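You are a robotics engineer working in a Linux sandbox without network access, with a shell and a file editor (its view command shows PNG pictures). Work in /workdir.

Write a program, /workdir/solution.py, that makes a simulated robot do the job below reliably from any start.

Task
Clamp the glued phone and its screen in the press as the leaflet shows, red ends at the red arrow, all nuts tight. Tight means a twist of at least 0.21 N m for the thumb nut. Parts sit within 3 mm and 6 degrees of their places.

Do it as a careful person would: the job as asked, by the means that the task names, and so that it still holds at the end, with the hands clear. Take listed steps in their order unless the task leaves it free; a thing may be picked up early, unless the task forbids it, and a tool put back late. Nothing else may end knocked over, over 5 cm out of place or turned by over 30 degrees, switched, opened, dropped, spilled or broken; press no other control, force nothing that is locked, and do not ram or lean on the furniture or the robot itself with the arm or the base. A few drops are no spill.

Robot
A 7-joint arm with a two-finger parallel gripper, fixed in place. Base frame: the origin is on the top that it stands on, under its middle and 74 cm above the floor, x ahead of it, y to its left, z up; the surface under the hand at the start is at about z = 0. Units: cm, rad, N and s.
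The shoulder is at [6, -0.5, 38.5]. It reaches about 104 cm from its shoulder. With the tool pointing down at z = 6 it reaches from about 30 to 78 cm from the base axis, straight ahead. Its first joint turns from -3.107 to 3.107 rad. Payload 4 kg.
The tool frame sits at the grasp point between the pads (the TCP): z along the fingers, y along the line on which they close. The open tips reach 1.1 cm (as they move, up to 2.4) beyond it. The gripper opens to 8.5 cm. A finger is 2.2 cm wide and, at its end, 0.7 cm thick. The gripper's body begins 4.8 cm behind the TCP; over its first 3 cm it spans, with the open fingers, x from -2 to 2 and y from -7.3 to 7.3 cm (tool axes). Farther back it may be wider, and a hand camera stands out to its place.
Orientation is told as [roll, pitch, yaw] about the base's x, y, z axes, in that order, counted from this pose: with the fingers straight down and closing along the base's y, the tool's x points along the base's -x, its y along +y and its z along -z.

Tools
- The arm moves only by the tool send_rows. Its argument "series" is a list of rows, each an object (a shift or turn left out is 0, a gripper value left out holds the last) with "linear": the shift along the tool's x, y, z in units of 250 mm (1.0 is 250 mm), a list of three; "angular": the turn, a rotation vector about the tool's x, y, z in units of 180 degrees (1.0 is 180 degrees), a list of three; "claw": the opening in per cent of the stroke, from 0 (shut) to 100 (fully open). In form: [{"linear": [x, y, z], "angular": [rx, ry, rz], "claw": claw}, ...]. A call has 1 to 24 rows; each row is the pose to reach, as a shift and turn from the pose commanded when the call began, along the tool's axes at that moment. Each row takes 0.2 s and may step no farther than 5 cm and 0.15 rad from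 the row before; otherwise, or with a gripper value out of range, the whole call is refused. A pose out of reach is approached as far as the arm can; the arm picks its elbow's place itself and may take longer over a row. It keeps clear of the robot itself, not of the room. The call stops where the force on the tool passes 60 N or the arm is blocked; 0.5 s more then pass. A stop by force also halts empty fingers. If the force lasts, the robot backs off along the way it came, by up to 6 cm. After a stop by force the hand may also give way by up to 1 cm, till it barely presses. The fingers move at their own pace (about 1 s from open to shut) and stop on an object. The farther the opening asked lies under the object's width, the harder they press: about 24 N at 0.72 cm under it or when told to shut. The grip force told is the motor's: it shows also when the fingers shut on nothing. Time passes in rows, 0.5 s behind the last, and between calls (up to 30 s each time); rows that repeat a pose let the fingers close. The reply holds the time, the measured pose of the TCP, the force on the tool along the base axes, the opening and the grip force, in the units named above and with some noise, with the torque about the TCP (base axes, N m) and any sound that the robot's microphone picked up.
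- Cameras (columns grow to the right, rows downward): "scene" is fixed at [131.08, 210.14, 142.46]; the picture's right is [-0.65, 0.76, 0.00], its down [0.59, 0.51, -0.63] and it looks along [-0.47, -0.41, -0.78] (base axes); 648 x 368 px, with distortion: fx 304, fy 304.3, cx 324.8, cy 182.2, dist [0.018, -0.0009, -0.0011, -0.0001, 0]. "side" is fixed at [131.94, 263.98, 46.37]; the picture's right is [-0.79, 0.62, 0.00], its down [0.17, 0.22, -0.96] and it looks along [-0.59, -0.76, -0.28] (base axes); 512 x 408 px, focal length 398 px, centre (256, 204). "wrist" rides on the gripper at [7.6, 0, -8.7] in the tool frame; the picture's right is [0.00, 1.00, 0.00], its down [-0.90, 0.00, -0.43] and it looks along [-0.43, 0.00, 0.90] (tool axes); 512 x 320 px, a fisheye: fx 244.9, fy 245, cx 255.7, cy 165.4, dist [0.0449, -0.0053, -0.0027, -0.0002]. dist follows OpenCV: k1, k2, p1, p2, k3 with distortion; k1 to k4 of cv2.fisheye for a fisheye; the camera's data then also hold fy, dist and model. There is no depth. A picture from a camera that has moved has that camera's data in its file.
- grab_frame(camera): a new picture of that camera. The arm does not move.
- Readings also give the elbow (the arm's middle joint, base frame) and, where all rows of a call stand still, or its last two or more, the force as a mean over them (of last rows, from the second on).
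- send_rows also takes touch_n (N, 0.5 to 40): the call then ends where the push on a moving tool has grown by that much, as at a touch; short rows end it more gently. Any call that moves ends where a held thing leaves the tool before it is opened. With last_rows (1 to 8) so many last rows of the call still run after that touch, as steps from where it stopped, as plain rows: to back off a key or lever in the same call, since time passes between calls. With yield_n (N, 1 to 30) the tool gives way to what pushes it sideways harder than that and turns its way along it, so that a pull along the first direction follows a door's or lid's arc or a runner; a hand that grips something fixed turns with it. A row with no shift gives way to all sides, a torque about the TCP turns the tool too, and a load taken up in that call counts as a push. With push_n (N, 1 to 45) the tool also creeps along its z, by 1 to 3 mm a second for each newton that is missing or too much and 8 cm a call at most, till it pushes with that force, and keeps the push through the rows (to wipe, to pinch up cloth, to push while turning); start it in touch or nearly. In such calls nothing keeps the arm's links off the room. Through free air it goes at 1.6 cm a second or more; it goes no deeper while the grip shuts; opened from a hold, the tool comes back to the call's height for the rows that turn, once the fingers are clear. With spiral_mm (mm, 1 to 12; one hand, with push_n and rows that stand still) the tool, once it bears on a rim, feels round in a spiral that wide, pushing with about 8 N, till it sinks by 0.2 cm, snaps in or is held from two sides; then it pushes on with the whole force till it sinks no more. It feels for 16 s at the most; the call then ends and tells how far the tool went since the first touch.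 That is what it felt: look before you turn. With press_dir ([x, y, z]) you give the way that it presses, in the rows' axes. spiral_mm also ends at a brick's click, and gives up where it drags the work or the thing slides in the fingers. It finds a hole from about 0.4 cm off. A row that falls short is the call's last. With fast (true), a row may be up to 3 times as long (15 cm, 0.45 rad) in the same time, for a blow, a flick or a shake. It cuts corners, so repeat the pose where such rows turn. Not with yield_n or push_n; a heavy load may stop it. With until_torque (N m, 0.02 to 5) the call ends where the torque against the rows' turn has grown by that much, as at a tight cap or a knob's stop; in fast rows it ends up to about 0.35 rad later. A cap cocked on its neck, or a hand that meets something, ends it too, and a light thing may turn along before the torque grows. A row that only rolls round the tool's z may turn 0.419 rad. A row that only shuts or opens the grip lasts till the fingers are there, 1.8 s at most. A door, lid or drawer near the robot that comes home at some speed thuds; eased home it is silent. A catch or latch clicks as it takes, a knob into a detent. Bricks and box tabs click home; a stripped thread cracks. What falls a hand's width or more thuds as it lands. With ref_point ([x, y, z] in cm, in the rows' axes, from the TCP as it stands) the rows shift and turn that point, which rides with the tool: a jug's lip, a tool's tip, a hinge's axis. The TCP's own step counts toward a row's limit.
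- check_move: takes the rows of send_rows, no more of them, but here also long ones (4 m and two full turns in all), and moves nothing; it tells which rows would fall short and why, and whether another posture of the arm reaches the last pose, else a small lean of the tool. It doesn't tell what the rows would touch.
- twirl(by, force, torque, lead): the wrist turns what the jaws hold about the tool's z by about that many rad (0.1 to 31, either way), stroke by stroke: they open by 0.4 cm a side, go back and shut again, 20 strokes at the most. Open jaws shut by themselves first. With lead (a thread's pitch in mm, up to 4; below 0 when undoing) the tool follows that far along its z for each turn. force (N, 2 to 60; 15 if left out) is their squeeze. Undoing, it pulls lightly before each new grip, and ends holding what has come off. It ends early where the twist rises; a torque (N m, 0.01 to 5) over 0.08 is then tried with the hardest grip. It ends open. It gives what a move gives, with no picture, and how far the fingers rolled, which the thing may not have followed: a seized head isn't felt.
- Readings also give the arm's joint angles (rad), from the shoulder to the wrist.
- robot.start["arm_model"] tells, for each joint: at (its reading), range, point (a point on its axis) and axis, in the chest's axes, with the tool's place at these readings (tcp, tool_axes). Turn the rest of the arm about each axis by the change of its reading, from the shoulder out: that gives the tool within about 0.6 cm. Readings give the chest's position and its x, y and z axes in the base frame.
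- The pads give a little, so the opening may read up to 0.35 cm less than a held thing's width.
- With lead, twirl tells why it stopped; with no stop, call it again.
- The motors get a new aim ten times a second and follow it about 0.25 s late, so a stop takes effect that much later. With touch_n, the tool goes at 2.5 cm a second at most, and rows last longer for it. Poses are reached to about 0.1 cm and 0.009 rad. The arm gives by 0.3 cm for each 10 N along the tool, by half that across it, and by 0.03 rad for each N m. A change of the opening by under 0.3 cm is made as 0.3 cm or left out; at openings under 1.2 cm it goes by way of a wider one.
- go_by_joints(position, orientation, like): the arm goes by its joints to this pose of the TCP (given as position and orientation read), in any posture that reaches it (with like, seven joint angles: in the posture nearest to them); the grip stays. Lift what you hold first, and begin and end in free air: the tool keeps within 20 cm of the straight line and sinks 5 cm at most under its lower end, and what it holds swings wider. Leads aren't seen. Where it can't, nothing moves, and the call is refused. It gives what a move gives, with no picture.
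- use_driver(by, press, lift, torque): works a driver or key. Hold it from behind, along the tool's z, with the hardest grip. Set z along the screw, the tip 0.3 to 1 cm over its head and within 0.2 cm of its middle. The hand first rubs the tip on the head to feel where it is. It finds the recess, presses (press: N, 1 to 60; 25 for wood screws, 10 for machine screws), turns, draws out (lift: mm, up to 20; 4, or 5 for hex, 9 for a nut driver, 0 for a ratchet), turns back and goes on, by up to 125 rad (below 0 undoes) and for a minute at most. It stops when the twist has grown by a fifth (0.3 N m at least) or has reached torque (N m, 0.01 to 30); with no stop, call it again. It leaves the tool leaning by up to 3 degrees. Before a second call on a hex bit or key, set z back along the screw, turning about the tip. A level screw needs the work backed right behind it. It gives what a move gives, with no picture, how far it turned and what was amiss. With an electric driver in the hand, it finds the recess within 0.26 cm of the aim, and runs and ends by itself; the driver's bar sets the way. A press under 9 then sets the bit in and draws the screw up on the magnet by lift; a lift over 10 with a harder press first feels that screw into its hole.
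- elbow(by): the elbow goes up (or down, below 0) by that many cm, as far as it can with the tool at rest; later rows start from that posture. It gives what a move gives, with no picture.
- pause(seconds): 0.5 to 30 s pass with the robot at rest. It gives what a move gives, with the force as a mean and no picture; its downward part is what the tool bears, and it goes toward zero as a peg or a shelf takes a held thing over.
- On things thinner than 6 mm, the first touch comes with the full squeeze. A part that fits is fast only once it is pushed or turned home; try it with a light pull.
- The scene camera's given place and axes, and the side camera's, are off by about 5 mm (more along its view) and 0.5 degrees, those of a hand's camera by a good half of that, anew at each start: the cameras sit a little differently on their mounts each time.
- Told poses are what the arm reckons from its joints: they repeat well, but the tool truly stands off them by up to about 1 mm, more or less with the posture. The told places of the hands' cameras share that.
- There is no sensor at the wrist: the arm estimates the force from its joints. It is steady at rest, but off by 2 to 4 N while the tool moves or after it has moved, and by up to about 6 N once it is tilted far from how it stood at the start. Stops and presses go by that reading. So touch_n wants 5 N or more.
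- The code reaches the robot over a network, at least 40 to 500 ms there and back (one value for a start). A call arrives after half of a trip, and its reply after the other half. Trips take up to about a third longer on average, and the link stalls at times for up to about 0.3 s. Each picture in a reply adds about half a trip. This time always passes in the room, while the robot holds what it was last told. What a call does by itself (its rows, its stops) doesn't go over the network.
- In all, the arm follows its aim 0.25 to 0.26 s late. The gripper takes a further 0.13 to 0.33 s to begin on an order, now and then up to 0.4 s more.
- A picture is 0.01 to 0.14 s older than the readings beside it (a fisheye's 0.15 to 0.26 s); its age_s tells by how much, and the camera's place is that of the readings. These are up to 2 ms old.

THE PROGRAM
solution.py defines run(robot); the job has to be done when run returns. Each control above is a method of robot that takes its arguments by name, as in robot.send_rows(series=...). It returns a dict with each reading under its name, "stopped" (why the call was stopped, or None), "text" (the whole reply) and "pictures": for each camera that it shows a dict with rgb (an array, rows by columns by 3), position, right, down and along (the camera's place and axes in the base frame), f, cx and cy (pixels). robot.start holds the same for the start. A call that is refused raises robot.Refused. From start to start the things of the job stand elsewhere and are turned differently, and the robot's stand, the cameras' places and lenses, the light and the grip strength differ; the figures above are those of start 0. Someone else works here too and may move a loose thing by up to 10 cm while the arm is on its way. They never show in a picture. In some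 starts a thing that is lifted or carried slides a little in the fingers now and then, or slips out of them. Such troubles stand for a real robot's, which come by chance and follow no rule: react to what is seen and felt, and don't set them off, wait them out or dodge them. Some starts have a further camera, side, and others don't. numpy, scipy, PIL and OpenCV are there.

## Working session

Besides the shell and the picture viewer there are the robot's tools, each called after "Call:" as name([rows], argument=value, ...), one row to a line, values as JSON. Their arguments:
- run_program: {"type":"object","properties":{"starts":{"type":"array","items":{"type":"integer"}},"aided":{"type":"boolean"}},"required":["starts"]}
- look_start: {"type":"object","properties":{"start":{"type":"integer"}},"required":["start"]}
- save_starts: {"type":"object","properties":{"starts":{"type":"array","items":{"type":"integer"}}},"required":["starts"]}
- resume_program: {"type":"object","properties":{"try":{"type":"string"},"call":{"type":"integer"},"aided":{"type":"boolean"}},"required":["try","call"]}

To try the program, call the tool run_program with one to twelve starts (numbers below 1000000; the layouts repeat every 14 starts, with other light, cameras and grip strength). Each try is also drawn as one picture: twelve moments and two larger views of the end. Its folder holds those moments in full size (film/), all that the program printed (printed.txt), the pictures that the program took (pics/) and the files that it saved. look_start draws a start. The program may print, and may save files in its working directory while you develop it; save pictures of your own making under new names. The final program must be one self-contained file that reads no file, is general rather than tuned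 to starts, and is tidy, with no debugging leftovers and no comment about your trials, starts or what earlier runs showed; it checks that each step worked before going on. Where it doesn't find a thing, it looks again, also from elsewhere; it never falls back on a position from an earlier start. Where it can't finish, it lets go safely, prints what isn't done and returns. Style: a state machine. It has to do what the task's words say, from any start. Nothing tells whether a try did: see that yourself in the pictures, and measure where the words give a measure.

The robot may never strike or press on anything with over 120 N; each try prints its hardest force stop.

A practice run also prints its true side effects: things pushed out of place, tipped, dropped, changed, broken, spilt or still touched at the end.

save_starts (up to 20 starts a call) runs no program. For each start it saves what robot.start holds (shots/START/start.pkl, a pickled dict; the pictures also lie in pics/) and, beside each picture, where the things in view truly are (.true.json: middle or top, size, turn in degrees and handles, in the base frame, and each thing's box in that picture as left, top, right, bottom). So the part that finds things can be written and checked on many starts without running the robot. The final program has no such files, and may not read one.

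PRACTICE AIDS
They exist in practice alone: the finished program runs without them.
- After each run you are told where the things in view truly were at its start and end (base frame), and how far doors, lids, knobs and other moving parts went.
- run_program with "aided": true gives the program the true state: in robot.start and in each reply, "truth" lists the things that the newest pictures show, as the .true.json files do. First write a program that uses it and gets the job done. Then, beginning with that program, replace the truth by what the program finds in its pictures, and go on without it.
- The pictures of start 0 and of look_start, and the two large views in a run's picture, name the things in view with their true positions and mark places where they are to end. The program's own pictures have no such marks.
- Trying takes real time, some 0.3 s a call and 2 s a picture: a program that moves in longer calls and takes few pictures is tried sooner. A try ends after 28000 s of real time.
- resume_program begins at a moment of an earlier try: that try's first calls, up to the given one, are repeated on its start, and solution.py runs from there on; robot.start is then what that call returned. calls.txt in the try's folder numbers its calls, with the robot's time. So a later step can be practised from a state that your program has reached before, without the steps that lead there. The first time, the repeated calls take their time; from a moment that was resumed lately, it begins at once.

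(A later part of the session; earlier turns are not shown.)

```bash
cd /workdir && cat dev/src/00_head.py dev/src/10_geometry.py dev/src/20_robot.py dev/src/30_arm.py
```

```text
"""Clamps a glued phone and its screen in the repair press, in the leaflet's order.

The wrist camera surveys the table and measures every part before it is taken and before it
is set down. Lengths are in cm, angles in rad, and poses are 4 x 4 matrices in the base frame.
"""
import contextlib
import copy
import heapq
import itertools
import math
from dataclasses import dataclass
from functools import cached_property

import cv2
import numpy as np
from scipy.optimize import linprog
from scipy.spatial.transform import Rotation

X, Y, Z = np.eye(3)
SIGNS = np.array(list(itertools.product((-1, 1), repeat=3)))


class Trouble(Exception):
    """A step did not work out; the state machine decides how to go on."""


class Dropped(Trouble):
    """The held part has left the fingers."""


class Moved(Trouble):
    """A part no longer lies where it was seen."""


# ---------------------------------------------------------------------------- geometry

def shift(vector):
    vector = np.asarray(vector, float)
    pose = np.broadcast_to(np.eye(4), vector.shape[:-1] + (4, 4)).copy()
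    pose[..., :3, 3] = vector
    return pose


def turn(vector):
    vector = np.asarray(vector, float)
    pose = shift(np.zeros_like(vector))
    pose[..., :3, :3] = Rotation.from_rotvec(vector.reshape(-1, 3)).as_matrix().reshape(vector.shape + (3,))
    return pose


def about(axis, angle):
    return turn(np.multiply.outer(angle, axis))


def level(x, y, z, yaw):
    return shift([x, y, z]) @ about(Z, yaw)


def yaw_of(pose):
    return np.arctan2(pose[..., 1, 0], pose[..., 0, 0])


def tilt_of(pose):
    """The angle between the pose's z axis and the vertical, either way up."""
    return np.arccos(np.clip(np.abs(pose[..., 2, 2]), 0, 1))


def rotation_of(pose):
    return Rotation.from_matrix(pose[..., :3, :3].reshape(-1, 3, 3)).as_rotvec().reshape(pose.shape[:-2] + (3,))


def invert(pose):
    return np.linalg.inv(pose)


def apply(pose, points):
    return np.asarray(points, float) @ np.swapaxes(pose[..., :3, :3], -1, -2) + pose[..., None, :3, 3]


def norm(vectors):
    return np.linalg.norm(vectors, axis=-1)


def unit(vectors):
    return vectors / np.maximum(norm(vectors), 1e-9)[..., None]


def apart(a, b):
    """The level distance between two poses."""
    return norm(a[..., :2, 3] - b[..., :2, 3])


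def between(a, b, fractions):
    """Poses on the straight way from a to b."""
    moved = shift(np.multiply.outer(fractions, b[:3, 3] - a[:3, 3]))
    return moved @ a @ about(rotation_of(invert(a) @ b), fractions)


def grid(*axes):
    return np.stack(np.meshgrid(*axes, indexing='ij'), -1).reshape(-1, len(axes)).astype(float)


DOWNWARD = about(X, math.pi)


@dataclass
class Solid:
    """A box whose upright edges are rounded off outward by a radius; without a box, a cylinder."""
    pose: np.ndarray
    half: tuple
    radius: float = 0.0

    @classmethod
    def span(cls, x, y, z, radius=0.0):
        ends = np.array([x, y, z], float)
        return cls(shift(ends.mean(1)), tuple(np.ptp(ends, axis=1) / 2), radius)

    @classmethod
    def rod(cls, x, y, z, radius):
        return cls.span((x, x), (y, y), z, radius)

    def moved(self, pose):
        return Solid(pose @ self.pose, self.half, self.radius)

    @property
    def extent(self):
        return np.array(self.half) + (self.radius, self.radius, 0)

    @property
    def top(self):
        return self.pose[2, 3] + np.abs(self.pose[2, :3]) @ self.extent

    def corners(self):
        return apply(self.pose, SIGNS * self.extent)

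    def skin(self):
        """Points round the upper and the lower rim."""
        rim = about(Z, np.arange(32) * math.pi / 16 + 0.01)[:, :3, 0]
        rim = np.sign(rim) * self.half + rim * self.radius
        rim = np.r_[rim, (rim + np.roll(rim, 1, 0)) / 2]
        return apply(self.pose, np.r_[rim - self.half[2] * Z, rim + self.half[2] * Z])

    def beads(self, spacing):
        """Points along the upright edges and the rims, as rows of x, y, z and radius."""
        half = np.array(self.half) if self.radius < 1.2 else self.extent * (0.8, 0.8, 1)
        radius = self.radius if self.radius < 1.2 else 0.0
        half[2] = max(half[2] - radius * 0.7, 0)
        points = grid(*(np.linspace(-h, h, math.ceil(2 * h / spacing) + 1) for h in half))
        points = points[(np.abs(points) > half - 1e-6).sum(1) >= 2]
        return np.c_[apply(self.pose, points), np.full(len(points), radius)]

    def distance(self, points):
        """From points to the surface, below 0 inside."""
        out = np.abs((points - self.pose[:3, 3]) @ self.pose[:3, :3]) - self.half
        x, y, z = out[..., 0], out[..., 1], out[..., 2]
        side = np.hypot(np.maximum(x, 0), np.maximum(y, 0)) + np.minimum(np.maximum(x, y), 0) - self.radius
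        return np.hypot(np.maximum(side, 0), np.maximum(z, 0)) + np.minimum(np.maximum(side, z), 0)

    def hides(self, eye, points):
        """Whether the solid lies between the eye and each point; its own surface it does not hide."""
        origin = (eye - self.pose[:3, 3]) @ self.pose[:3, :3]
        way = (points - eye) @ self.pose[:3, :3] + 1e-9
        extent = self.extent - 0.06
        near, far = (-extent - origin) / way, (extent - origin) / way
        enter, leave = np.minimum(near, far).max(-1), np.maximum(near, far).min(-1)
        if not any(self.half[:2]):
            square = (way[..., :2] ** 2).sum(-1)
            middle = -(way[..., :2] @ origin[:2]) / square
            depth = np.sqrt(np.maximum(middle ** 2 - (origin[:2] @ origin[:2] - extent[0] ** 2) / square, 0))
            enter, leave = np.maximum(enter, middle - depth), np.minimum(leave, middle + depth)
        return (enter < leave) & (enter < 1) & (leave > 0)


# ---------------------------------------------------------------------------- the robot's body

STROKE = 8.52
STAND = [
    Solid.span((-9.1, 11.9), (-13, 21.5), (7, 10)),
    Solid.rod(0, 0, (0, 7), 12),
    Solid.rod(6, 0, (10, 43), 4.7),
    Solid.rod(-6, 17, (10, 11.5), 4.5),
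    Solid.rod(-6, 17, (10, 88), 2.6),
    Solid.rod(-3.5, 19, (77, 89), 7),
]


def tip_reach(opening):
    """How far the finger tips stand out beyond the TCP."""
    return float(np.interp(opening, (0, 1.72, 3.44, 5.12, 6.85, 8.53), (2.39, 2.4, 2.31, 2.06, 1.68, 1.08)))


def finger_solids(opening):
    inner, tip = opening / 2, tip_reach(opening)
    links = [(1.1, inner, inner + 0.7, tip - 3.75, tip),
             (0.8, inner, inner + 1.3, tip - 4.0, tip - 0.55),
             (1.55, inner, inner + 2.0, tip - 5.0, tip - 3.7),
             (2.0, inner * 0.8, min(7.7, inner + 3.6), tip - 6.0, tip - 4.3),
             (2.0, inner * 0.5, min(7.7, inner + 5.0), -5.6, tip - 5.6)]
    return [Solid.span((-x, x), (side * y0, side * y1), (z0, z1)) for x, y0, y1, z0, z1 in links for side in (-1, 1)]


PALM = [
    Solid.span((-2.2, 2.2), (-7.5, 7.5), (-10.5, -5.0)),
    Solid.rod(0, 0, (-18, -8.5), 4.5),
    Solid.span((-6.0, -3), (-2.2, 2.2), (-12.7, -8.3)),
    Solid.span((3.7, 10.4), (-2.3, 2.3), (-13.2, -8.2)),
    Solid.span((3.5, 8.6), (-5, 5), (-17.8, -13.9)),
]


def finger_tips(opening):
    return np.vstack([solid.corners() for solid in finger_solids(opening)[:2]])


def hand_height(tools, opening):
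    """How high the hand is at its lowest, the finger tips apart."""
    corners = np.vstack([solid.corners() for solid in finger_solids(opening)[4:] + PALM])
    return (tools[:, 2, :3] @ corners.T).min(1) + tools[:, 2, 3]


class Kinematics:
    """The seven joints as screws, with a shoulder-elbow-wrist formula to start the solving from."""

    def __init__(self, start):
        model = start['arm_model']
        chest = shift(start['chest position'])
        chest[:3, :3] = Rotation.from_matrix(np.array(start['chest axes']).T).as_matrix()
        tool = shift(model['tcp'])
        tool[:3, :3] = Rotation.from_matrix(np.array(model['tool_axes']).T).as_matrix()
        self.low, self.high = np.array(model['range']).T
        self.axes, self.points = unit(np.array(model['axis'])) @ chest[:3, :3].T, apply(chest, model['point'])
        self.tool = chest @ tool
        self.tool, self.axes, self.points = self.forward(-np.array(model['at']))
        self.shoulder = np.r_[self.points[0, :2], self.points[1, 2]]
        self.lengths = np.diff([*self.points[1::2, 2], self.tool[2, 3]])

    def forward(self, joints):
        """The tool's pose, and each joint's axis and a point on it."""
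        pose, axes, points = shift(np.zeros(joints.shape[:-1] + (3,))), [], []
        for axis, point, angle in zip(self.axes, self.points, np.moveaxis(joints, -1, 0)):
            axes.append(pose[..., :3, :3] @ axis)
            points.append(pose[..., :3, :3] @ point + pose[..., :3, 3])
            screw = np.zeros((4, 4))
            screw[:3, :3] = np.cross(np.eye(3), axis)
            screw[:3, 3] = np.cross(point, axis)
            angle = np.asarray(angle)[..., None, None]
            pose = pose @ (np.eye(4) + np.sin(angle) * screw + (1 - np.cos(angle)) * (screw @ screw))
        return pose @ self.tool, np.stack(axes, -2), np.stack(points, -2)

    def posture(self, tools, swivel):
        """Rough joint angles, with the elbow swung out by swivel."""
        upper, lower, hand = self.lengths
        wrist = tools[:, :3, 3] - hand * tools[:, :3, 2] - self.shoulder
        elbow = np.arccos(np.clip((norm(wrist) ** 2 - upper ** 2 - lower ** 2) / (2 * upper * lower), -1, 0.99))
        lean = np.arccos(unit(wrist)[:, 2]) - np.arctan2(lower * np.sin(elbow), upper + lower * np.cos(elbow))
        arm = turn(unit(wrist) * np.reshape(swivel, (-1, 1))) @ about(Z, np.arctan2(wrist[:, 1], wrist[:, 0])) @ about(Y, lean)
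        rest = np.swapaxes((arm @ about(Y, elbow))[:, :3, :3], 1, 2) @ tools[:, :3, :3] @ self.tool[:3, :3].T

        def split(m):
            return np.arctan2(m[:, 1, 2], m[:, 0, 2]), np.arccos(np.clip(m[:, 2, 2], -1, 1)), np.arctan2(m[:, 2, 1], -m[:, 2, 0])

        (a, b, c), (d, e, f) = split(arm), split(rest)
        return np.stack([a, b, -c, elbow, -d, e, -f], -1)

    def solve(self, tools, joints, steps=4, spare=0.05):
        """Joint angles for the tool poses, starting from those given, and which of them reach."""
        for step in range(steps + 1):
            joints = np.clip(joints, self.low + spare, self.high - spare)
            poses, axes, points = self.forward(joints)
            error = np.concatenate([tools[..., :3, 3] - poses[..., :3, 3], 30 * rotation_of(tools @ invert(poses))], -1)
            if step < steps:
                columns = np.concatenate([np.cross(axes, poses[..., None, :3, 3] - points), 30 * axes], -1)
                gram = np.swapaxes(columns, -1, -2) @ columns + np.eye(6)
                change = (columns @ np.linalg.solve(gram, error[..., None]))[..., 0]
                joints = joints + change / np.maximum(1, np.abs(change).max(-1, keepdims=True) / 0.4)
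        return joints, norm(error) < 0.15

    def beads(self, joints):
        """Spheres that cover the upper arm, the forearm and the wrist."""
        tools, _, points = self.forward(joints)
        knots = np.stack([points[..., 1, :], points[..., 3, :], points[..., 5, :], tools[..., :3, 3] - 18 * tools[..., :3, 2]], -2)
        places = np.r_[np.linspace(0.45, 1, 6), np.linspace(1, 2, 8)[1:], np.linspace(2, 3, 4)[1:]]
        radii = np.interp(places, (0.45, 1, 1.4, 2, 3), (5.5, 7.5, 5.2, 6.2, 4.8))
        return np.maximum(1 - np.abs(places[:, None] - np.arange(4)), 0) @ knots, radii


class Space:
    """Tells how near the hand, with what it holds, and the arm come to the things around."""

    def __init__(self, kinematics, solids, opening, load=()):
        self.kinematics, self.solids = kinematics, solids
        self.hand = finger_solids(opening) + PALM + list(load)
        self.hand_beads = np.vstack([solid.beads(2.5) for solid in self.hand])
        self.thin = np.vstack([solid.beads(0.8 if solid.radius else 2.5) for solid in solids if max(solid.half) < 25])

    def hand_gap(self, tools, far=4.0):
        """The least distance, up to far, for each tool pose."""
        gaps = np.full(len(tools), far)
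        centres = tools[:, :3, 3] - 5 * tools[:, :3, 2]
        beads = apply(tools, self.hand_beads[:, :3])
        for solid in self.solids:
            near = solid.distance(centres) < 17 + far
            if near.any() and solid.extent[:2].max() > 1.2:
                gaps[near] = np.minimum(gaps[near], (solid.distance(beads[near]) - self.hand_beads[:, 3]).min(1))
        index, bead = np.nonzero(norm(centres[:, None] - self.thin[:, :3]) < 17 + far)
        local = np.einsum('nji,nj->ni', tools[index, :3, :3], self.thin[bead, :3] - tools[index, :3, 3])
        for solid in self.hand:
            np.minimum.at(gaps, index, solid.distance(local) - self.thin[bead, 3])
        return gaps

    def arm_gap(self, joints):
        beads, radii = self.kinematics.beads(joints)
        return np.min([(solid.distance(beads) - radii).min(-1) for solid in self.solids if max(solid.half) > 1.2], axis=0)

    def gap(self, joints):
        return np.minimum(self.hand_gap(self.kinematics.forward(joints)[0]), self.arm_gap(joints))


# ---------------------------------------------------------------------------- motion

UPRIGHT_TOOL = np.diag([-1.0, 1.0, -1.0, 1.0])
SWIVELS = (0, 0.4, -0.4, 0.8, -0.8, 1.2, -1.2)
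LEAST_BEND = 0.22  # of the wrist, which is singular when straight
LONGEST_SWING = (0.7,) * 6 + (2.0,)  # for each joint, in one call
MAST_BEARING = 2.1  # the first joint does not get the arm past the camera mast


def is_usable(joints):
    return (joints[..., 5] > LEAST_BEND) & (joints[..., 0] < MAST_BEARING)


class Arm:
    """Moves the robot and keeps its latest readings."""

    def __init__(self, robot):
        self.robot = robot
        self.kinematics = Kinematics(robot.start)
        self.random = np.random.default_rng(0)
        self.note(robot.start)

    def note(self, reply, may_stop=False):
        """Takes over a reply's readings; returns why the call was stopped, where a stop is in order."""
        self.pose = shift(reply['position']) @ turn(Rotation.from_euler('xyz', reply['orientation']).as_rotvec()) @ UPRIGHT_TOOL
        self.joints = np.array(reply['joint angles'])
        self.opening = reply['opening']
        stopped = reply.get('stopped')
        if stopped and 'left the tool' in stopped:
            raise Dropped(stopped)
        if stopped and not may_stop:
            raise Trouble(stopped)
        return stopped

    def radius(self, points):
        """The level distance from the shoulder."""
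        return norm((points - self.kinematics.shoulder)[..., :2])

    def is_at(self, target, within=0.6):
        return norm(self.pose[:3, 3] - target[:3, 3]) < within

    def rest(self, seconds=0.5):
        self.note(self.robot.pause(seconds=seconds))

    def send(self, poses, opening=None, **options):
        claw = {} if opening is None else {'claw': float(np.clip(100 * opening / STROKE, 0, 100))}
        rows = [{'linear': (step[:3, 3] / 25).tolist(), 'angular': (rotation_of(step) / math.pi).tolist(), **claw}
                for step in invert(self.pose) @ np.asarray(poses)]
        return self.note(self.robot.send_rows(series=rows, **options), may_stop=bool(options))

    def stroke(self, target, stride, **options):
        """Sends the tool straight to the target; returns whether a touch, if one was asked for, ended the move."""
        step = invert(self.pose) @ target
        count = math.ceil(max(norm(step[:3, 3]) / stride, norm(rotation_of(step)) / 0.08, 1))
        poses = between(self.pose, target, np.arange(1, count + 1) / count)
        return any(self.send(poses[first:first + 24], **options) for first in range(0, count, 24))

    def glide(self, target, stride=1.5, **options):
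        """The same, and makes sure that the tool gets there unless it touches."""
        for _ in range(2):
            if self.stroke(target, stride, **options):
                return True
            if not self.is_at(target):
                self.rest(1.0)
            if self.is_at(target):
                return False
        raise Trouble('the arm fell short')

    def haul(self, pull):
        """Draws something heavy along. The arm gives under the load, so it goes in short strokes and by what it measures."""
        start = self.pose
        for _ in range(math.ceil(norm(pull) / 0.6) + 3):
            left = norm(pull) - (self.pose - start)[:3, 3] @ unit(pull)
            if left < 0.2 or self.stroke(shift(min(left, 0.6) * unit(pull)) @ self.pose, 0.3, touch_n=30):
                return

    def grip(self, opening):
        self.send([self.pose] * 2, opening)

    def pressing(self, force):
        """The options that make a call push straight down."""
        return {'push_n': force, 'press_dir': (-self.pose[2, :3]).tolist()}

    def press(self, force):
        self.send([self.pose] * 4, **self.pressing(force))

    def feel_for_hole(self):
        self.send([self.pose] * 3, spiral_mm=4, **self.pressing(10))

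    def twirl(self, angle, torque, lead):
        """Turns what is between the fingers; returns whether the torque was reached, and how far they rolled."""
        reply = self.robot.twirl(by=float(angle), force=60, torque=torque, lead=lead)
        firm = 'torque asked for' in (reply.get('stopped') or '')
        self.note(reply, may_stop=firm or angle < 0)
        return firm, reply['fingers rolled']

    def postures(self, tools, space, spare=0.05):
        """The handiest posture for each tool pose and its cost, which is infinite where there is none."""
        every, swivel = np.repeat(tools, len(SWIVELS), 0), np.tile(SWIVELS, len(tools))
        joints = self.kinematics.posture(every, swivel)
        cost = np.full(len(every), np.inf)
        likely = np.flatnonzero((np.abs(joints) < self.kinematics.high + 0.05).all(1))
        if len(likely):
            joints[likely], reached = self.kinematics.solve(every[likely], joints[likely], spare=spare)
            room = (self.kinematics.high - np.abs(joints[likely])).clip(max=1)
            gap = space.arm_gap(joints[likely])
            strain = 3 * (np.maximum(0, (0.6, 0.3, 0.6, 0.08, 0.9, 0.3, 0.9) - room) ** 2).sum(1) + 0.2 * np.maximum(0, 5 - gap)
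            strain += 0.5 * np.abs(swivel[likely]) + 4 * np.maximum(0, 0.5 - joints[likely, 5])
            cost[likely] = np.where(reached & (gap > 0.5) & is_usable(joints[likely]), strain, np.inf)
        cost, joints = cost.reshape(len(tools), -1), joints.reshape(len(tools), -1, 7)
        return joints[np.arange(len(tools)), cost.argmin(1)], cost.min(1)

    def route(self, goal, space):
        """Postures that lead from here to the goal clear of everything, by a lazy search over raised waypoints."""
        kinematics, count = self.kinematics, 60
        ends = np.array([self.joints, goal])
        end_places, end_gaps = kinematics.forward(ends)[0][:, :3, 3], space.gap(ends)
        share = np.r_[0, 0, 0, 1, 1, 1, self.random.uniform(0, 1, count).round(1)][:, None]
        seeds = ends[0] + share * (ends[1] - ends[0])
        lifts = np.r_[[Z * height for height in (4, 10, 20) * 2], self.random.uniform((-15, -15, 3), (15, 15, 30), (count, 3))]
        tools = shift(lifts) @ kinematics.forward(seeds)[0]
        seeds[6:] += self.random.normal(0, 0.4, (count, 7)) * (0, 0, 1, 0, 1, 0, 0)
        vias = kinematics.solve(tools, seeds, steps=6, spare=0.1)[0]
        nodes = np.r_[ends, vias[is_usable(vias) & (space.gap(vias) > min(*end_gaps, 2.0))]]
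        places = kinematics.forward(nodes)[0][:, :3, 3]
        lengths = norm((nodes[:, None] - nodes) * (20, 20, 12, 15, 8, 8, 3)) + norm(places[:, None] - places) + 6

        def is_free(a, b):
            path = np.linspace(nodes[a], nodes[b], int(lengths[a, b] / 2.2) + 2)
            away = norm(kinematics.forward(path)[0][:, None, :3, 3] - end_places)
            return (space.gap(path) >= np.minimum(1.8, (end_gaps - 0.15 + 0.1 * away).min(1))).all()

        queue, done = [(lengths[0, 1], 0.0, [0])], set()
        while queue:
            _, cost, path = heapq.heappop(queue)
            if path[-1] in done or (len(path) > 1 and not is_free(*path[-2:])):
                continue
            if path[-1] == 1:
                return nodes[path]
            done.add(path[-1])
            for node in set(range(len(nodes))) - done:
                total = cost + lengths[path[-1], node]
                heapq.heappush(queue, (total + lengths[node, 1], total, path + [node]))
        return None

    def swing(self, joints):
        """Goes to a posture near by; returns whether the arm got there by its joints, and not just the tool by rows."""
        tools = self.kinematics.forward(np.linspace(self.joints, joints, 4)[1:])[0]
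        angles = Rotation.from_matrix((tools[-1] @ UPRIGHT_TOOL)[:3, :3]).as_euler('xyz')
        try:
            self.note(self.robot.go_by_joints(position=tools[-1, :3, 3].tolist(), orientation=angles.tolist(), like=joints.tolist()))
            return True
        except self.robot.Refused:
            for tool in tools:
                self.glide(tool)
            return False

    def unflip(self, space):
        """Bends the wrist, which rows may leave bent the wrong way, back to its usual side; rises first if that needs room."""
        for _ in range(4):
            path = np.linspace(self.joints, np.r_[self.joints[:5], 0.5, self.joints[6]], 25)[1:]
            raised = shift(8 * Z) @ self.pose
            if space.gap(path).min() > 1:
                self.send(self.kinematics.forward(path)[0])
            elif space.hand_gap(raised[None])[0] > 1:
                self.glide(raised)
            if self.joints[5] > 0:
                return

    def travel(self, goal, space):
        """Goes to a posture on a way that is free."""
        for _ in range(6):
            if self.joints[5] < 0:
                self.unflip(space)
            if (route := self.route(goal, space)) is None:
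                continue
            stops = [joints for start, end in zip(route, route[1:])
                     for joints in np.linspace(start, end, math.floor((np.abs(end - start) / LONGEST_SWING).max()) + 2)[1:]]
            if all(self.swing(joints) for joints in filter(is_usable, stops[:-1])):
                self.swing(goal)
                return
        raise Trouble('there is no free way for the arm')
```

```bash
cd /workdir && cat dev/src/40_camera.py dev/src/45_fit.py dev/src/50_room.py
```

```text
# ---------------------------------------------------------------------------- the wrist camera

TABLE_COLOUR = np.array([1.22, 1.0, 0.75])


def ramp(values, zero, one):
    return np.clip((values - zero) / (one - zero), 0, 1)


def told_place(picture):
    axes = np.stack([picture['right'], picture['down'], picture['along']], 1)
    return shift(picture['position']) @ turn(Rotation.from_matrix(axes).as_rotvec())


class Camera:
    """The fisheye lens, its place on the hand and its colour balance."""

    def __init__(self, picture, tool):
        self.focal = np.array([picture['f'], picture['fy']])
        self.centre = np.array([picture['cx'], picture['cy']])
        self.bend = np.r_[picture['dist'][::-1], 1]
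        self.size = np.array(picture['rgb'].shape[1::-1])
        self.mount = invert(tool) @ told_place(picture)
        self.correction = np.eye(4)
        self.gain = TABLE_COLOUR / (185, 148, 105)
        self.masks = {}

    def pixels(self, points):
        """Where points in the camera's own frame show."""
        off = np.maximum(norm(points[..., :2]), 1e-9)
        angle = np.minimum(np.arctan2(off, points[..., 2]), 1.6)
        return points[..., :2] * (angle * np.polyval(self.bend, angle ** 2) / off)[..., None] * self.focal + self.centre

    @cached_property
    def rays(self):
        """Where the pixels of a picture of half the size look, in the camera's own frame."""
        flat = (grid(*(np.arange(0.5, size, 2) for size in self.size[::-1]))[:, ::-1] - self.centre) / self.focal
        angles = np.linspace(0, 1.5, 100)
        angle = np.interp(norm(flat), angles * np.polyval(self.bend, angles ** 2), angles)
        return np.c_[unit(flat) * np.sin(angle)[:, None], np.cos(angle)]

    def mask(self, opening):
        """1 where the picture shows the room, 0 on the fingers and outside the lens's circle."""
        key = round(opening, 1), self.correction.tobytes()
        if key not in self.masks:
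            circle = cv2.circle(np.zeros(self.size[::-1], np.uint8), self.centre.astype(int).tolist(), int(1.1 * self.focal[0]), 1, -1)
            hand = finger_solids(opening) + [PALM[0].moved(shift([-0.4, 0, -0.1]))]
            self.masks[key] = self.uncovered(hand) * cv2.erode(circle, np.ones((9, 9)), borderValue=0)
        return self.masks[key]

    def uncovered(self, solids):
        """1 where the picture is clear of these solids, which ride with the tool."""
        eye = self.mount @ self.correction
        hidden = np.any([solid.hides(eye[:3, 3], apply(eye, 50 * self.rays)) for solid in solids], axis=0)
        mask = cv2.resize(np.float32(~hidden).reshape(self.size[1] // 2, -1), self.size.tolist(), interpolation=cv2.INTER_NEAREST)
        return cv2.erode(mask, np.ones((7, 7)))

    def balance(self, views):
        """Scales the colours so that the table's wood gets its known colour."""
        colours = np.vstack([view.rgb[view.mask > 0][::7] for view in views]).astype(float)
        red, green, blue = colours.T
        warmth = (red - blue) / (red + blue + 1)
        wood = colours[(warmth > 0.19) & (warmth < 0.42) & (np.abs(2 * green - red - blue) < 0.4 * (red - blue)) & (red > 60)]
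        if len(wood) > 500:
            unclipped = wood[wood[:, 0] < 250]
            tint = np.median(unclipped / unclipped[:, 1:2], 0)
            self.gain = TABLE_COLOUR / (tint * np.median(wood[:, 1]))


def sample(image, pixels):
    """The image's values at pixel positions of any shape, 0 outside."""
    flat = pixels.reshape(-1, 2).astype(np.float32)
    padded = np.resize(flat, (-(-len(flat) // 1024), 1024, 2))
    values = cv2.remap(image, padded, None, cv2.INTER_LINEAR)
    return values.reshape((-1,) + image.shape[2:])[:len(flat)].reshape(pixels.shape[:-1] + image.shape[2:])


class View:
    """One picture, with the place that it was taken from."""

    def __init__(self, camera, picture, tool, opening):
        self.camera, self.tool, self.opening = camera, tool, opening
        self.rgb, self.told = picture['rgb'], told_place(picture)
        self.mask = camera.mask(opening)

    @property
    def eye(self):
        return self.told @ self.camera.correction

    def without(self, load):
        """The same picture with what the hand holds left out."""
        view = copy.copy(self)
        view.mask = self.mask * self.camera.uncovered(load)
        return view

    def pixels(self, points):
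        eye = self.eye
        return self.camera.pixels((points - eye[:3, 3]) @ eye[:3, :3])

    def shows(self, points, blockers=()):
        seen = sample(self.mask, self.pixels(points)) > 0.99
        for solid in blockers:
            seen &= ~solid.hides(self.eye[:3, 3], points)
        return seen

    @cached_property
    def colours(self):
        return cv2.GaussianBlur(self.rgb.astype(np.float32), (0, 0), 0.6) * self.camera.gain.astype(np.float32)

    @cached_property
    def shades(self):
        """How well each pixel fits each named colour, from 0 to 1."""
        red, green, blue = np.moveaxis(self.colours + 0.03, -1, 0)
        u, v = np.log(red / green), np.log(green / blue)
        neutral = ramp(np.abs(u), 0.14, 0.08) * ramp(np.abs(v), 0.2, 0.13)
        return {
            'wood': ramp(np.abs(u - 0.2), 0.22, 0.12) * ramp(v, 0.12, 0.19) * ramp(v, 0.55, 0.4),
            'blue': ramp(v, -0.32, -0.44),
            'navy': ramp(v, -0.03, -0.1),
            'red': ramp(u, 0.38, 0.6) * ramp(v, 0.5, 0.35),
            'green': ramp(u, -0.3, -0.55) * ramp(v, 0.1, 0.25),
            'brass': ramp(v - u, 0.17, 0.35) * ramp(u, -0.2, -0.1),
            'pale': neutral * ramp(green, 0.5, 0.7),
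            'dark': ramp(green, 0.62, 0.42),
        }


# ---------------------------------------------------------------------------- measuring by outlines

BLUER, REDDER, PALER, DARKER = (-1, 0, 1), (1, -1, 0), (0, 0, 1), (0, -0.6, 0)
PEG_BLUE, BUSH_RED, PAD_GREEN = (-0.5, -0.55, 0.45), (0.46, -1, 0), (-1, 0.38, 0)  # each is blind to its part's own shading
GLARE = 0.4  # by so many pixels an outline may show too wide or too narrow all round


@dataclass
class Outline:
    """Points whose convex hull shows as an edge. The tint tells inside from outside; without it, any change does."""
    points: np.ndarray
    tint: tuple = None

    @classmethod
    def around(cls, tint, *solids):
        return cls(np.vstack([solid.skin() for solid in solids]), tint)

    def moved(self, pose):
        return Outline(apply(pose, self.points), self.tint)

    def trace(self, eye):
        """Points along the edge as it shows from the eye, some three pixels apart."""
        rays = self.points - eye
        ahead = unit(rays.mean(0))
        across = unit(np.cross(ahead, np.eye(3)[np.abs(ahead).argmin()]))
        flat = rays @ np.c_[across, np.cross(ahead, across)] / np.maximum(rays @ ahead, 0.1)[:, None]
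        hull = cv2.convexHull(flat.astype(np.float32), returnPoints=False).ravel()
        loop = rays[np.r_[hull, hull[0]]]
        along = np.r_[0, np.cumsum(norm(np.diff(unit(loop), axis=0)))]
        places = np.linspace(0, along[-1], int(np.clip(along[-1] / 0.012, 10, 120)), endpoint=False)
        return [eye + np.stack([np.interp(places + nudge, along, axis) for axis in loop.T], 1) for nudge in (1e-4, 1e-3)]


def find_edges(view, pose, outlines, blockers, reach):
    """Rows of: a point on an outline, its normal, the pixel where the edge is, how clear it is, which outline."""
    eye, rows = view.eye[:3, 3], []
    for index, outline in enumerate(outlines):
        placed = outline.moved(pose)
        points, ahead = placed.trace(eye)
        pixels = view.pixels(points)
        normals = unit(view.pixels(ahead) - pixels)[:, ::-1] * (1, -1)
        normals *= np.sign((normals * (pixels - pixels.mean(0))).sum())
        span = max(reach * view.camera.focal[0] / norm(points - eye).mean(), 1.5)
        offsets = np.arange(-round(2 * span) - 3, round(2 * span) + 4) / 2
        lines = pixels[:, None] + offsets[:, None] * normals[:, None]
        colours = sample(view.colours, lines)
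        steps = colours[:, :-4] - colours[:, 4:]
        steps = norm(steps) / 1.5 if outline.tint is None else steps @ outline.tint
        steps *= sample(view.mask, lines[:, 2:-2]) > 0.99
        peaks = (steps[:, 1:-1] >= steps[:, :-2]) & (steps[:, 1:-1] > steps[:, 2:])
        best = (peaks * steps[:, 1:-1].clip(0, 0.35) / (1 + (offsets[3:-3] / span) ** 2)).argmax(1)
        before, peak, after = (steps[np.arange(len(best)), best + k] for k in range(3))
        offset = offsets[best + 3] + np.clip(0.25 * (after - before) / np.maximum(2 * peak - before - after, 1e-6), -0.3, 0.3)
        clear = ramp(peak, 0.04, 0.14) * peaks[np.arange(len(best)), best]
        found = np.c_[apply(invert(pose), points), normals, pixels + offset[:, None] * normals, clear, np.full(len(clear), index)]
        rows.append(found[view.shows(points, blockers)])
    return np.vstack(rows)


def twist(values):
    return shift(values[:3]) @ turn(values[3:])


def fit(outlines, pose, views, slack, blockers=(), reach=0.6, frame=None, camera_slack=(0,) * 6):
    """Lays the outlines on the pictures' edges; returns the pose and the share of the edges that bear it out.

    The slack tells how far the pose may be off, along and about the axes of the frame. With camera_slack,
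    the camera's place on the hand is measured as well.
    """
    frame = shift(pose[:3, 3]) if frame is None else frame
    camera, scales = views[0].camera, np.r_[slack, camera_slack]
    local, correction, values = invert(frame) @ pose, camera.correction, np.zeros(12)

    def settle(values):
        camera.correction = correction @ twist(values[6:] * scales[6:])
        return frame @ twist(values[:6] * scales[:6]) @ local

    def misses(values):
        placed = settle(values)
        return np.concatenate([((view.pixels(apply(placed, rows[:, :3])) - rows[:, 5:7]) * rows[:, 3:5]).sum(1)
                               for view, rows in zip(views, edges)])

    for span in (reach, reach, reach / 2, reach / 4, 0.1, 0.05):
        edges = [find_edges(view, settle(values), outlines, blockers, span) for view in views]
        (clear, owner), miss = np.vstack(edges)[:, 7:].T, misses(values)
        if clear.sum() < 6:
            settle(0 * values)
            return pose, 0.0
        slopes = np.stack([(misses(values + 1e-3 * step) - miss) * 1e3 if scale else 0 * miss
                           for step, scale in zip(np.eye(12), scales)], 1)
        slopes = np.c_[slopes, GLARE * (owner[:, None] == np.arange(len(outlines)))]
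        unknowns = np.r_[values, np.zeros(len(outlines))]
        for _ in range(5):
            spread = max(0.5, 1.5 * np.median(np.abs(miss[clear > 0])))
            weights = clear / (1 + (miss / spread) ** 2) ** 2 / (1 + spread ** 2)
            change = -np.linalg.solve(slopes.T * weights @ slopes + np.eye(len(unknowns)), slopes.T @ (weights * miss) + unknowns)
            unknowns, miss = unknowns + change, miss + slopes @ change
        values = unknowns[:12]
    return settle(values), float((clear * (np.abs(miss) < 1)).sum() / max(len(clear), 12))


# ---------------------------------------------------------------------------- the room

FLOOR = Solid.span((-300, 300), (-300, 300), (-50, 0))
CEILING = Solid.span((-300, 300), (-300, 300), (94, 150))
TALLEST = 28


def warmth(colours):
    return (colours[..., 0] - colours[..., 2]) / (colours[..., 0] + colours[..., 2] + 0.02)


def find_table(views):
    """The table's top, from the wood's colour and its straight edges."""
    axis = np.arange(-130, 150)
    points = grid(axis, axis, [0])
    total, colours = np.zeros(len(points)), np.zeros((len(points), 3))
    for view in views:
        distance = norm(points - view.eye[:3, 3])
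        weight = view.shows(points, STAND) * (distance < 135) / distance ** 2
        total += weight
        colours += weight[:, None] * sample(view.colours, view.pixels(points))
    colours = cv2.GaussianBlur((colours / (total[:, None] + 1e-12)).reshape(len(axis), -1, 3), (0, 0), 0.7)
    warm, seen = warmth(colours), cv2.erode((total > 0).astype(np.uint8).reshape(len(axis), -1), np.ones((7, 7)))
    wood = cv2.morphologyEx(((warm > 0.195) & (warm < 0.36) & (colours[..., 1] > 0.4)).astype(np.uint8), cv2.MORPH_OPEN, np.ones((4, 4)))
    count, labels, stats, _ = cv2.connectedComponentsWithStats(cv2.dilate(wood, np.ones((13, 13))))
    if count < 2:
        raise Trouble('the table is not to be seen')
    top = labels == 1 + stats[1:, cv2.CC_STAT_AREA].argmax()
    slopes = np.stack(np.gradient(np.clip(warm, 0.08, 0.22)), -1)[top & (seen > 0)]
    places = points[(top & (seen > 0)).ravel(), :2]

    def straightness(yaw):
        normals = about(Z, yaw)[:2, :2].T
        return sum((np.bincount((places @ n + 300).astype(int), slopes @ n) ** 2).sum() for n in normals)

    yaw = max(np.radians(np.arange(0.25, 90, 0.5)), key=straightness)
    low, high = np.percentile(apply(about(Z, -yaw), points[(top & (wood > 0)).ravel()]), (0.2, 99.8), axis=0)
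    return Solid(about(Z, yaw) @ shift((low + high) / 2), tuple((high - low) / 2))


def find_walls(table, views):
    """A wall is taken to stand at each edge of the table beyond which the brownish floor does not show."""
    walls = []
    for side in range(4):
        frame, edge, length = table.pose @ about(Z, side * math.pi / 2), table.half[side % 2], table.half[1 - side % 2]
        beyond = apply(frame, grid(edge + np.arange(4, 14, 2), np.arange(-length, length, 2), [0]))
        seen = np.concatenate([warmth(sample(view.colours, view.pixels(beyond)))[view.shows(beyond, STAND)] for view in views])
        if len(seen) < 100 or (seen > 0.07).mean() < 0.3:
            walls.append(Solid.span((edge - 2, 300), (-300, 300), (-50, 150)).moved(frame))
    return walls
```

```bash
cd /workdir && cat dev/src/55_things.py
```

```text
# ---------------------------------------------------------------------------- the things

def patch(x, y):
    return grid(*(np.arange(low, high + 0.01, 0.4) for low, high in (x, y)))


def ring(radius):
    return radius * about(Z, np.arange(12) * math.pi / 6)[:, :2, 0]


def border(x, y):
    return np.r_[patch((-x, x), (y, y)), patch((-x, x), (-y, -y)), patch((x, x), (-y, y)), patch((-x, -x), (-y, y))]


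def slab(length, width, z, rounding=0.0):
    x, y = length / 2 - rounding, width / 2 - rounding
    return Solid.span((-x, x), (-y, y), z, rounding)


def disc(diameter, z, x=0.0, y=0.0):
    return Solid.rod(x, y, z, diameter / 2)


@dataclass(eq=False)
class Kind:
    """A kind of thing, in a frame at the middle of its underside. Red ends point along -x."""
    name: str
    body: list
    outlines: list
    pattern: list  # colours, or with '-' their absence, that show from above at these places
    pattern_height: float
    looks_alike: int = 1  # in so many positions of a full turn; 0 for round things
    count: int = 1
    width: float = 0.0  # between the fingers
    tip_height: float = 0.0  # of the finger tips over the underside

    @property
    def is_round(self):
        return self.looks_alike == 0

    @property
    def middle(self):
        return self.body[0].pose[:3, 3]

    @property
    def opaque(self):
        return self.body[1:] if self is PLATE else self.body


HOLES = [(-6.99, 0), (6.99, 0), (-4, -3.73), (4, 3.73), (-4, 3.73), (4, -3.73)]
POSTS = [(-9, -4.5), (9, 4.5), (-9, 4.5), (9, -4.5)]
BASE_TOP, POST_TOP = 1.4, 8.2

BASE = Kind(
    'base', [slab(21, 12.4, (0, BASE_TOP))] + [disc(0.8, (BASE_TOP, POST_TOP), *post) for post in POSTS],
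    [Outline.around(PALER, slab(21, 12.4, (BASE_TOP,) * 2)),
     Outline(np.array([(-9.9, 0, BASE_TOP), (-8.1, 1.45, BASE_TOP), (-8.1, -1.45, BASE_TOP)]), REDDER)]
    + [Outline.around(DARKER, disc(0.85, (BASE_TOP,) * 2, *hole)) for hole in HOLES],
    [('pale', border(9.6, 5.2)), ('red', patch((-9.4, -8.2), (-0.8, 0.8))), ('-pale', border(11.8, 7.4))], BASE_TOP)
PEG = Kind(
    'peg', [disc(1.4, (1, 3.3)), disc(0.8, (0, 3.8))],
    [Outline.around(PEG_BLUE, disc(1.4, (1, 3.2)), disc(0.8, (3.8, 3.8)))],
    [('blue', ring(0.3)), ('-blue', ring(2.6))], 2.2,
    looks_alike=0, count=6, width=1.4, tip_height=1.6)
PAD = Kind(
    'pad', [slab(12.3, 5.8, (0, 1))],
    [Outline.around(PAD_GREEN, slab(12.3, 5.8, (0, 1), 0.8))],
    [('green', border(5.2, 2)), ('-green', border(7.2, 4))], 1.5,
    looks_alike=2, count=2, width=5.8, tip_height=0.2)
PHONE = Kind(
    'phone', [slab(12.38, 5.86, (0, 0.7))],
    [Outline.around(DARKER, slab(11.62, 5.04, (0.7, 0.7), 0.55)),
     Outline.around(REDDER, Solid.span((-5.81, -4), (-2.45, 2.45), (0.6, 0.6))),
     Outline.around((0.3, 0.3, 0), Solid.span((-3.16, 4.73), (-2.42, 1.01), (0.6, 0.6)))],
    [('red', patch((-5.2, -4.8), (-1.6, 1.6))), ('pale', patch((-2, 3.6), (-1.6, 0))), ('dark', patch((-3.6, 5.2), (1.8, 1.8)))], 1.5,
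    width=5.86, tip_height=0.12)
SCREEN = Kind(
    'screen', [slab(12.38, 5.86, (0, 0.25))],
    [Outline.around(DARKER, slab(12.38, 5.86, (0, 0.25), 0.8)),
     Outline.around(REDDER, Solid.span((-5.88, -4.52), (-1.67, 1.67), (0.25, 0.25)))],
    [('red', patch((-5.4, -5), (-1.2, 1.2))), ('navy', patch((-3.2, 0), (-2, 2))), ('navy', patch((0.4, 5.2), (-2, 2)))], 1.3,
    width=5.86, tip_height=-0.06)
PLATE = Kind(
    'plate', [slab(20.6, 11.6, (0, 1)), disc(3.2, (1, 3.8))],
    [Outline.around(BLUER, slab(20.6, 11.6, (0, 1))), Outline.around(DARKER, disc(3.2, (2, 3.8)))],
    [('pale', border(9.2, 4.8)), ('dark', ring(0.5)), ('-pale', border(11.6, 7))], 1.5,
    looks_alike=2, width=3.2, tip_height=1.7)
BUSH = Kind(
    'bush', [disc(2, (0, 1.4))],
    [Outline.around(BUSH_RED, disc(2, (0, 1.4)))],
    [('red', ring(0.6)), ('-red', ring(2))], 1.0,
    looks_alike=0, count=4, width=2.0, tip_height=0.3)
NUT = Kind(
    'nut', [disc(3, (0, 1.5))],
    [Outline.around(None, disc(2.98, (1.5, 1.5))), Outline.around(DARKER, disc(0.85, (1.5, 1.5)))],
    [('brass', ring(1)), ('-brass', ring(2.6))], 1.3,
    looks_alike=0, count=4, width=3.0, tip_height=0.3)
CARTON = Kind(
    'carton', [slab(20, 13, (0, 9))],
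    [Outline.around(PALER, slab(20, 13, (9, 9)))],
    [('pale', patch((-8.8, -3.2), (-5.2, 5.2))), ('pale', patch((3.2, 8.8), (-5.2, 5.2))), ('brass', patch((-0.4, 0.4), (-5.6, 5.6)))], 9,
    looks_alike=2)
RACK = Kind(
    'rack', [slab(11.8, 7.3, (0, 1.5))],
    [Outline.around(PALER, slab(11.8, 7.3, (1.5, 1.5)))],
    [('pale', border(5.2, 2.8)), ('wood', border(7.2, 4.8))], 1.5,
    looks_alike=2)
RISERS = [Solid.span(sorted((2 * x, 13.4 * x)), sorted((2 * y, 7 * y)), (0.6, 1.2)) for x in (-1, 1) for y in (-1, 1)]
TRAY = Kind(
    'tray', [slab(29.4, 16.4, (0, 0.6))] + RISERS,
    [Outline.around(BLUER, slab(29.4, 16.4, (0, 0.6)))],
    [('-wood', border(13.6, 7.2)), ('navy', border(11, 4.4)), ('wood', border(16, 9.6))], 0.6,
    looks_alike=2)
BOARD = shift([0, -9.6, 0.45]) @ about(X, math.pi / 3)
LEAFLET = Kind(
    'leaflet', [Solid.span((-21, 21), (0, 30), (-0.5, 0)).moved(BOARD), Solid.span((-21, 21), (-9.6, 9.6), (0, 1))],
    [Outline.around(BLUER, Solid.span((-21, 21), (0, 29.7), (0, 0)).moved(BOARD))],
    [('pale', patch((x - 6, x + 6), (-8.8, -2))) for x in (-13, 0, 13)] + [('wood', patch((-20, 20), (-13, -10.6)))]
    + [('wood', patch((x - 1.2, x + 1.2), (-12, -8.4))) for x in (-23.2, 23.2)], 1.0)


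FLATS = (PAD, PHONE, SCREEN)
FIXTURES = (LEAFLET, CARTON, BASE, TRAY, RACK)
PARTS = (PLATE, PAD, PHONE, SCREEN, NUT, BUSH, PEG)
SPINS = np.arange(24) * math.pi / 12
PEG_END_FOR_END = shift(4.72 * Z) @ about(X, math.pi)


@dataclass(eq=False)
class Thing:
    kind: Kind
    pose: np.ndarray

    @property
    def solids(self):
        return [solid.moved(self.pose) for solid in self.kind.body]

    @property
    def middle(self):
        return apply(self.pose, [self.kind.middle])[0]

    @property
    def is_lying(self):
        return self.kind.is_round and tilt_of(self.pose) > 0.8

    @property
    def underside(self):
        return self.middle[2] - (self.kind.width / 2 if self.is_lying else self.kind.middle[2])

    @property
    def slack(self):
        """How far a rough pose may be off, in the base's axes."""
        if self.is_lying:
            return 1, 1, 0.3, 0.05, 0.05, 0.3
        if self.kind in FLATS + (PLATE,):
            return 1, 1, 0.8, 0.15, 0.15, 0.1
        return 1, 1, 0.05 if self.underside < 0.3 else 0.3, 0, 0, 0.1

    def has_colour(self, colour, point):
        """Whether the thing shows that colour at about that point, seen from above."""
        local = apply(invert(self.pose), [point])[0] if not self.is_lying else point - self.middle
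        return any(name == colour and norm(marks - local[:2]).min() < 0.9 for name, marks in self.kind.pattern)

    def measured(self, views, blockers, reach):
        """The thing as the pictures show it, and how well they bear that out."""
        def fitted(thing):
            pose, support = fit(self.kind.outlines, thing.pose, views, self.slack, blockers, reach, shift(thing.middle))
            return Thing(self.kind, pose), support

        results = [fitted(self)]
        if self.kind is PEG and self.is_lying:
            results.append(fitted(Thing(PEG, results[0][0].pose @ PEG_END_FOR_END)))
        return max(results, key=lambda result: result[1])

    def resting(self, beneath):
        """The pose in which a flat thing would come to rest here, on what is beneath it."""
        stance = level(*self.pose[:2, 3], 0, yaw_of(self.pose))
        spots = grid(*(np.linspace(0.1 - half, half - 0.1, 41) for half in self.kind.body[0].half[:2]), [1])
        slope_x, slope_y, height = linprog(Z, -spots, -ground(apply(stance, spots), beneath), bounds=(None, None)).x
        return stance @ shift(height * Z) @ turn([slope_y, -slope_x, 0])

    def on_table(self):
        return Thing(self.kind, shift(-self.underside * Z) @ self.pose)

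    def towed(self, spot, pull):
        """The poses that a flat thing passes through when that spot on it is drawn along; the rest trails behind."""
        poses, step, spread = [self.pose], pull / 8, norm(self.kind.body[0].extent) ** 2 / 3
        for _ in range(8):
            point = apply(poses[-1], [spot])[0]
            lever = (point - poses[-1][:3, 3]) * (1, 1, 0)
            swing = about(Z, np.cross(lever, step)[2] / (lever @ lever + spread))
            poses.append(shift(point + step) @ swing @ shift(-point) @ poses[-1])
        return np.array(poses)

    def lies_at(self, pose):
        """Whether the thing lies as it would in that pose."""
        off = self.middle - Thing(self.kind, pose).middle
        turns = rotation_of(invert(alike(self.kind, pose)) @ self.pose) * (1, 1, not self.kind.is_round)
        return norm(off[:2]) < 0.27 and abs(off[2]) < 0.35 and norm(turns).min() < 0.07

    def is_same_as(self, other):
        """Whether the two are one thing, seen twice."""
        off, kind = self.middle - other.middle, self.kind
        return other.kind is kind and norm(off[:2]) < 0.9 * max(kind.width, 1) and (kind.is_round or abs(off[2]) < 1.4)

    def toppled(self, yaw):
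        """A round thing that stands here, laid on its side with its top pointing that way."""
        x, y, floor = self.pose[:3, 3]
        return Thing(self.kind, level(x, y, floor + self.kind.width / 2, yaw) @ about(Y, math.pi / 2) @ shift(-self.kind.middle))


def alike(kind, poses):
    """All the poses in which the kind lies as it does in those given."""
    variants = about(Z, SPINS if kind.is_round else np.arange(kind.looks_alike) * math.pi)
    if kind in (BUSH, NUT):
        variants = np.r_[variants, variants @ shift(2 * kind.middle) @ about(X, math.pi)]
    return (np.reshape(poses, (-1, 1, 4, 4)) @ variants).reshape(-1, 4, 4)


def solids_of(things):
    return [solid for thing in things for solid in thing.solids]


def ground(points, things, margin=0.0):
    """The height of the broad things that lie at the points, or within the margin of them; 0 on the bare table."""
    heights = np.zeros(points.shape[:-1])
    for solid in solids_of(things):
        if solid.extent[:2].min() > 2 and tilt_of(solid.pose) < 0.3:
            column = Solid(level(*solid.pose[:3, 3], yaw_of(solid.pose)), (*solid.half[:2], 100), solid.radius)
            heights = np.maximum(heights, (column.distance(points) < margin) * (solid.pose[2, 3] + solid.half[2]))
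    return heights


def spot(kind, views, area, blockers, beneath=()):
    """Things at the rough poses where the kind's pattern shows in the area, with its score, the likeliest first."""
    cell = 0.4
    axes = [np.arange(-half, half, cell) for half in area.half[:2]]
    places = apply(area.pose, grid(*axes, [0])) * (1, 1, 0)
    places[:, 2] = ground(places, beneath)
    points = places + kind.pattern_height * Z
    maps, total = {name.strip('-'): 0 for name, _ in kind.pattern}, 1e-9
    for view in views:
        rays = view.eye[:3, 3] - points
        weight, pixels = view.shows(points, blockers) * rays[:, 2].clip(0) / norm(rays) ** 3, view.pixels(points)
        maps = {name: values + weight * sample(view.shades[name], pixels) for name, values in maps.items()}
        total += weight
    maps = {name: (values / total).reshape(len(axes[0]), -1).astype(np.float32) for name, values in maps.items()}
    yaws = np.arange(0, 2 * math.pi / kind.looks_alike, 0.09) if kind.looks_alike else [0.0]
    best, best_yaw = np.zeros((2, len(axes[0]), len(axes[1])), np.float32)
    for yaw in yaws:
        score = 1
        for name, marks in kind.pattern:
            cells = np.round(marks @ about(Z, yaw)[:2, :2].T / cell).astype(int)
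            radius = np.abs(cells).max()
            kernel = np.zeros((2 * radius + 1,) * 2, np.float32)
            np.add.at(kernel, tuple((cells + radius).T), 1 / len(cells))
            share = cv2.filter2D(maps[name.strip('-')], -1, kernel)
            score = score * (1 - share if name[0] == '-' else share)
        best_yaw[score > best], best = yaw, np.maximum(best, score)
    peaks = np.flatnonzero((best > 0.08) & (best >= cv2.dilate(best, np.ones((5, 5)))))
    return [(Thing(kind, level(*places[peak], yaw_of(area.pose) + best_yaw.flat[peak])), best.flat[peak])
            for peak in sorted(peaks, key=lambda peak: -best.flat[peak])]


def locate(kind, views, area, blockers, others, fallen=False):
    """The things of a kind that the pictures show in the area, apart from the others, the surest first.

    Fallen things may lie on their side and on top of the others.
    """
    def is_other(rough):
        if not fallen:
            return kind.is_round and ground(rough.middle, others) > 0
        return kind.is_round and any(other.has_colour(kind.pattern[0][0], rough.middle) for other in others)

    candidates = []
    roughs = [(rough, score) for rough, score in spot(kind, views, area, blockers, others * fallen) if not is_other(rough)]
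    for rough, score in roughs[:2 * kind.count + 3]:
        near = sorted(views, key=lambda view: norm(view.eye[:3, 3] - rough.middle) + 200 * ~view.shows(rough.middle, blockers))[:4]
        thing, support = rough.measured(near, blockers, 0.8 if kind.is_round else 1.5)
        if kind.is_round and support < 0.9 and fallen:
            lying, other = max((rough.toppled(yaw).measured(near, blockers, 0.8) for yaw in SPINS[:12:2]), key=lambda pair: pair[1])
            if other > support + 0.1:
                thing, support = lying, other
        if support > (0.5 if kind in PARTS else 0.3):
            candidates.append((score * support, thing))
    found = []
    for _, thing in sorted(candidates, key=lambda pair: -pair[0]):
        if not any(map(thing.is_same_as, [*others, *found])):
            found.append(thing)
    return found
```

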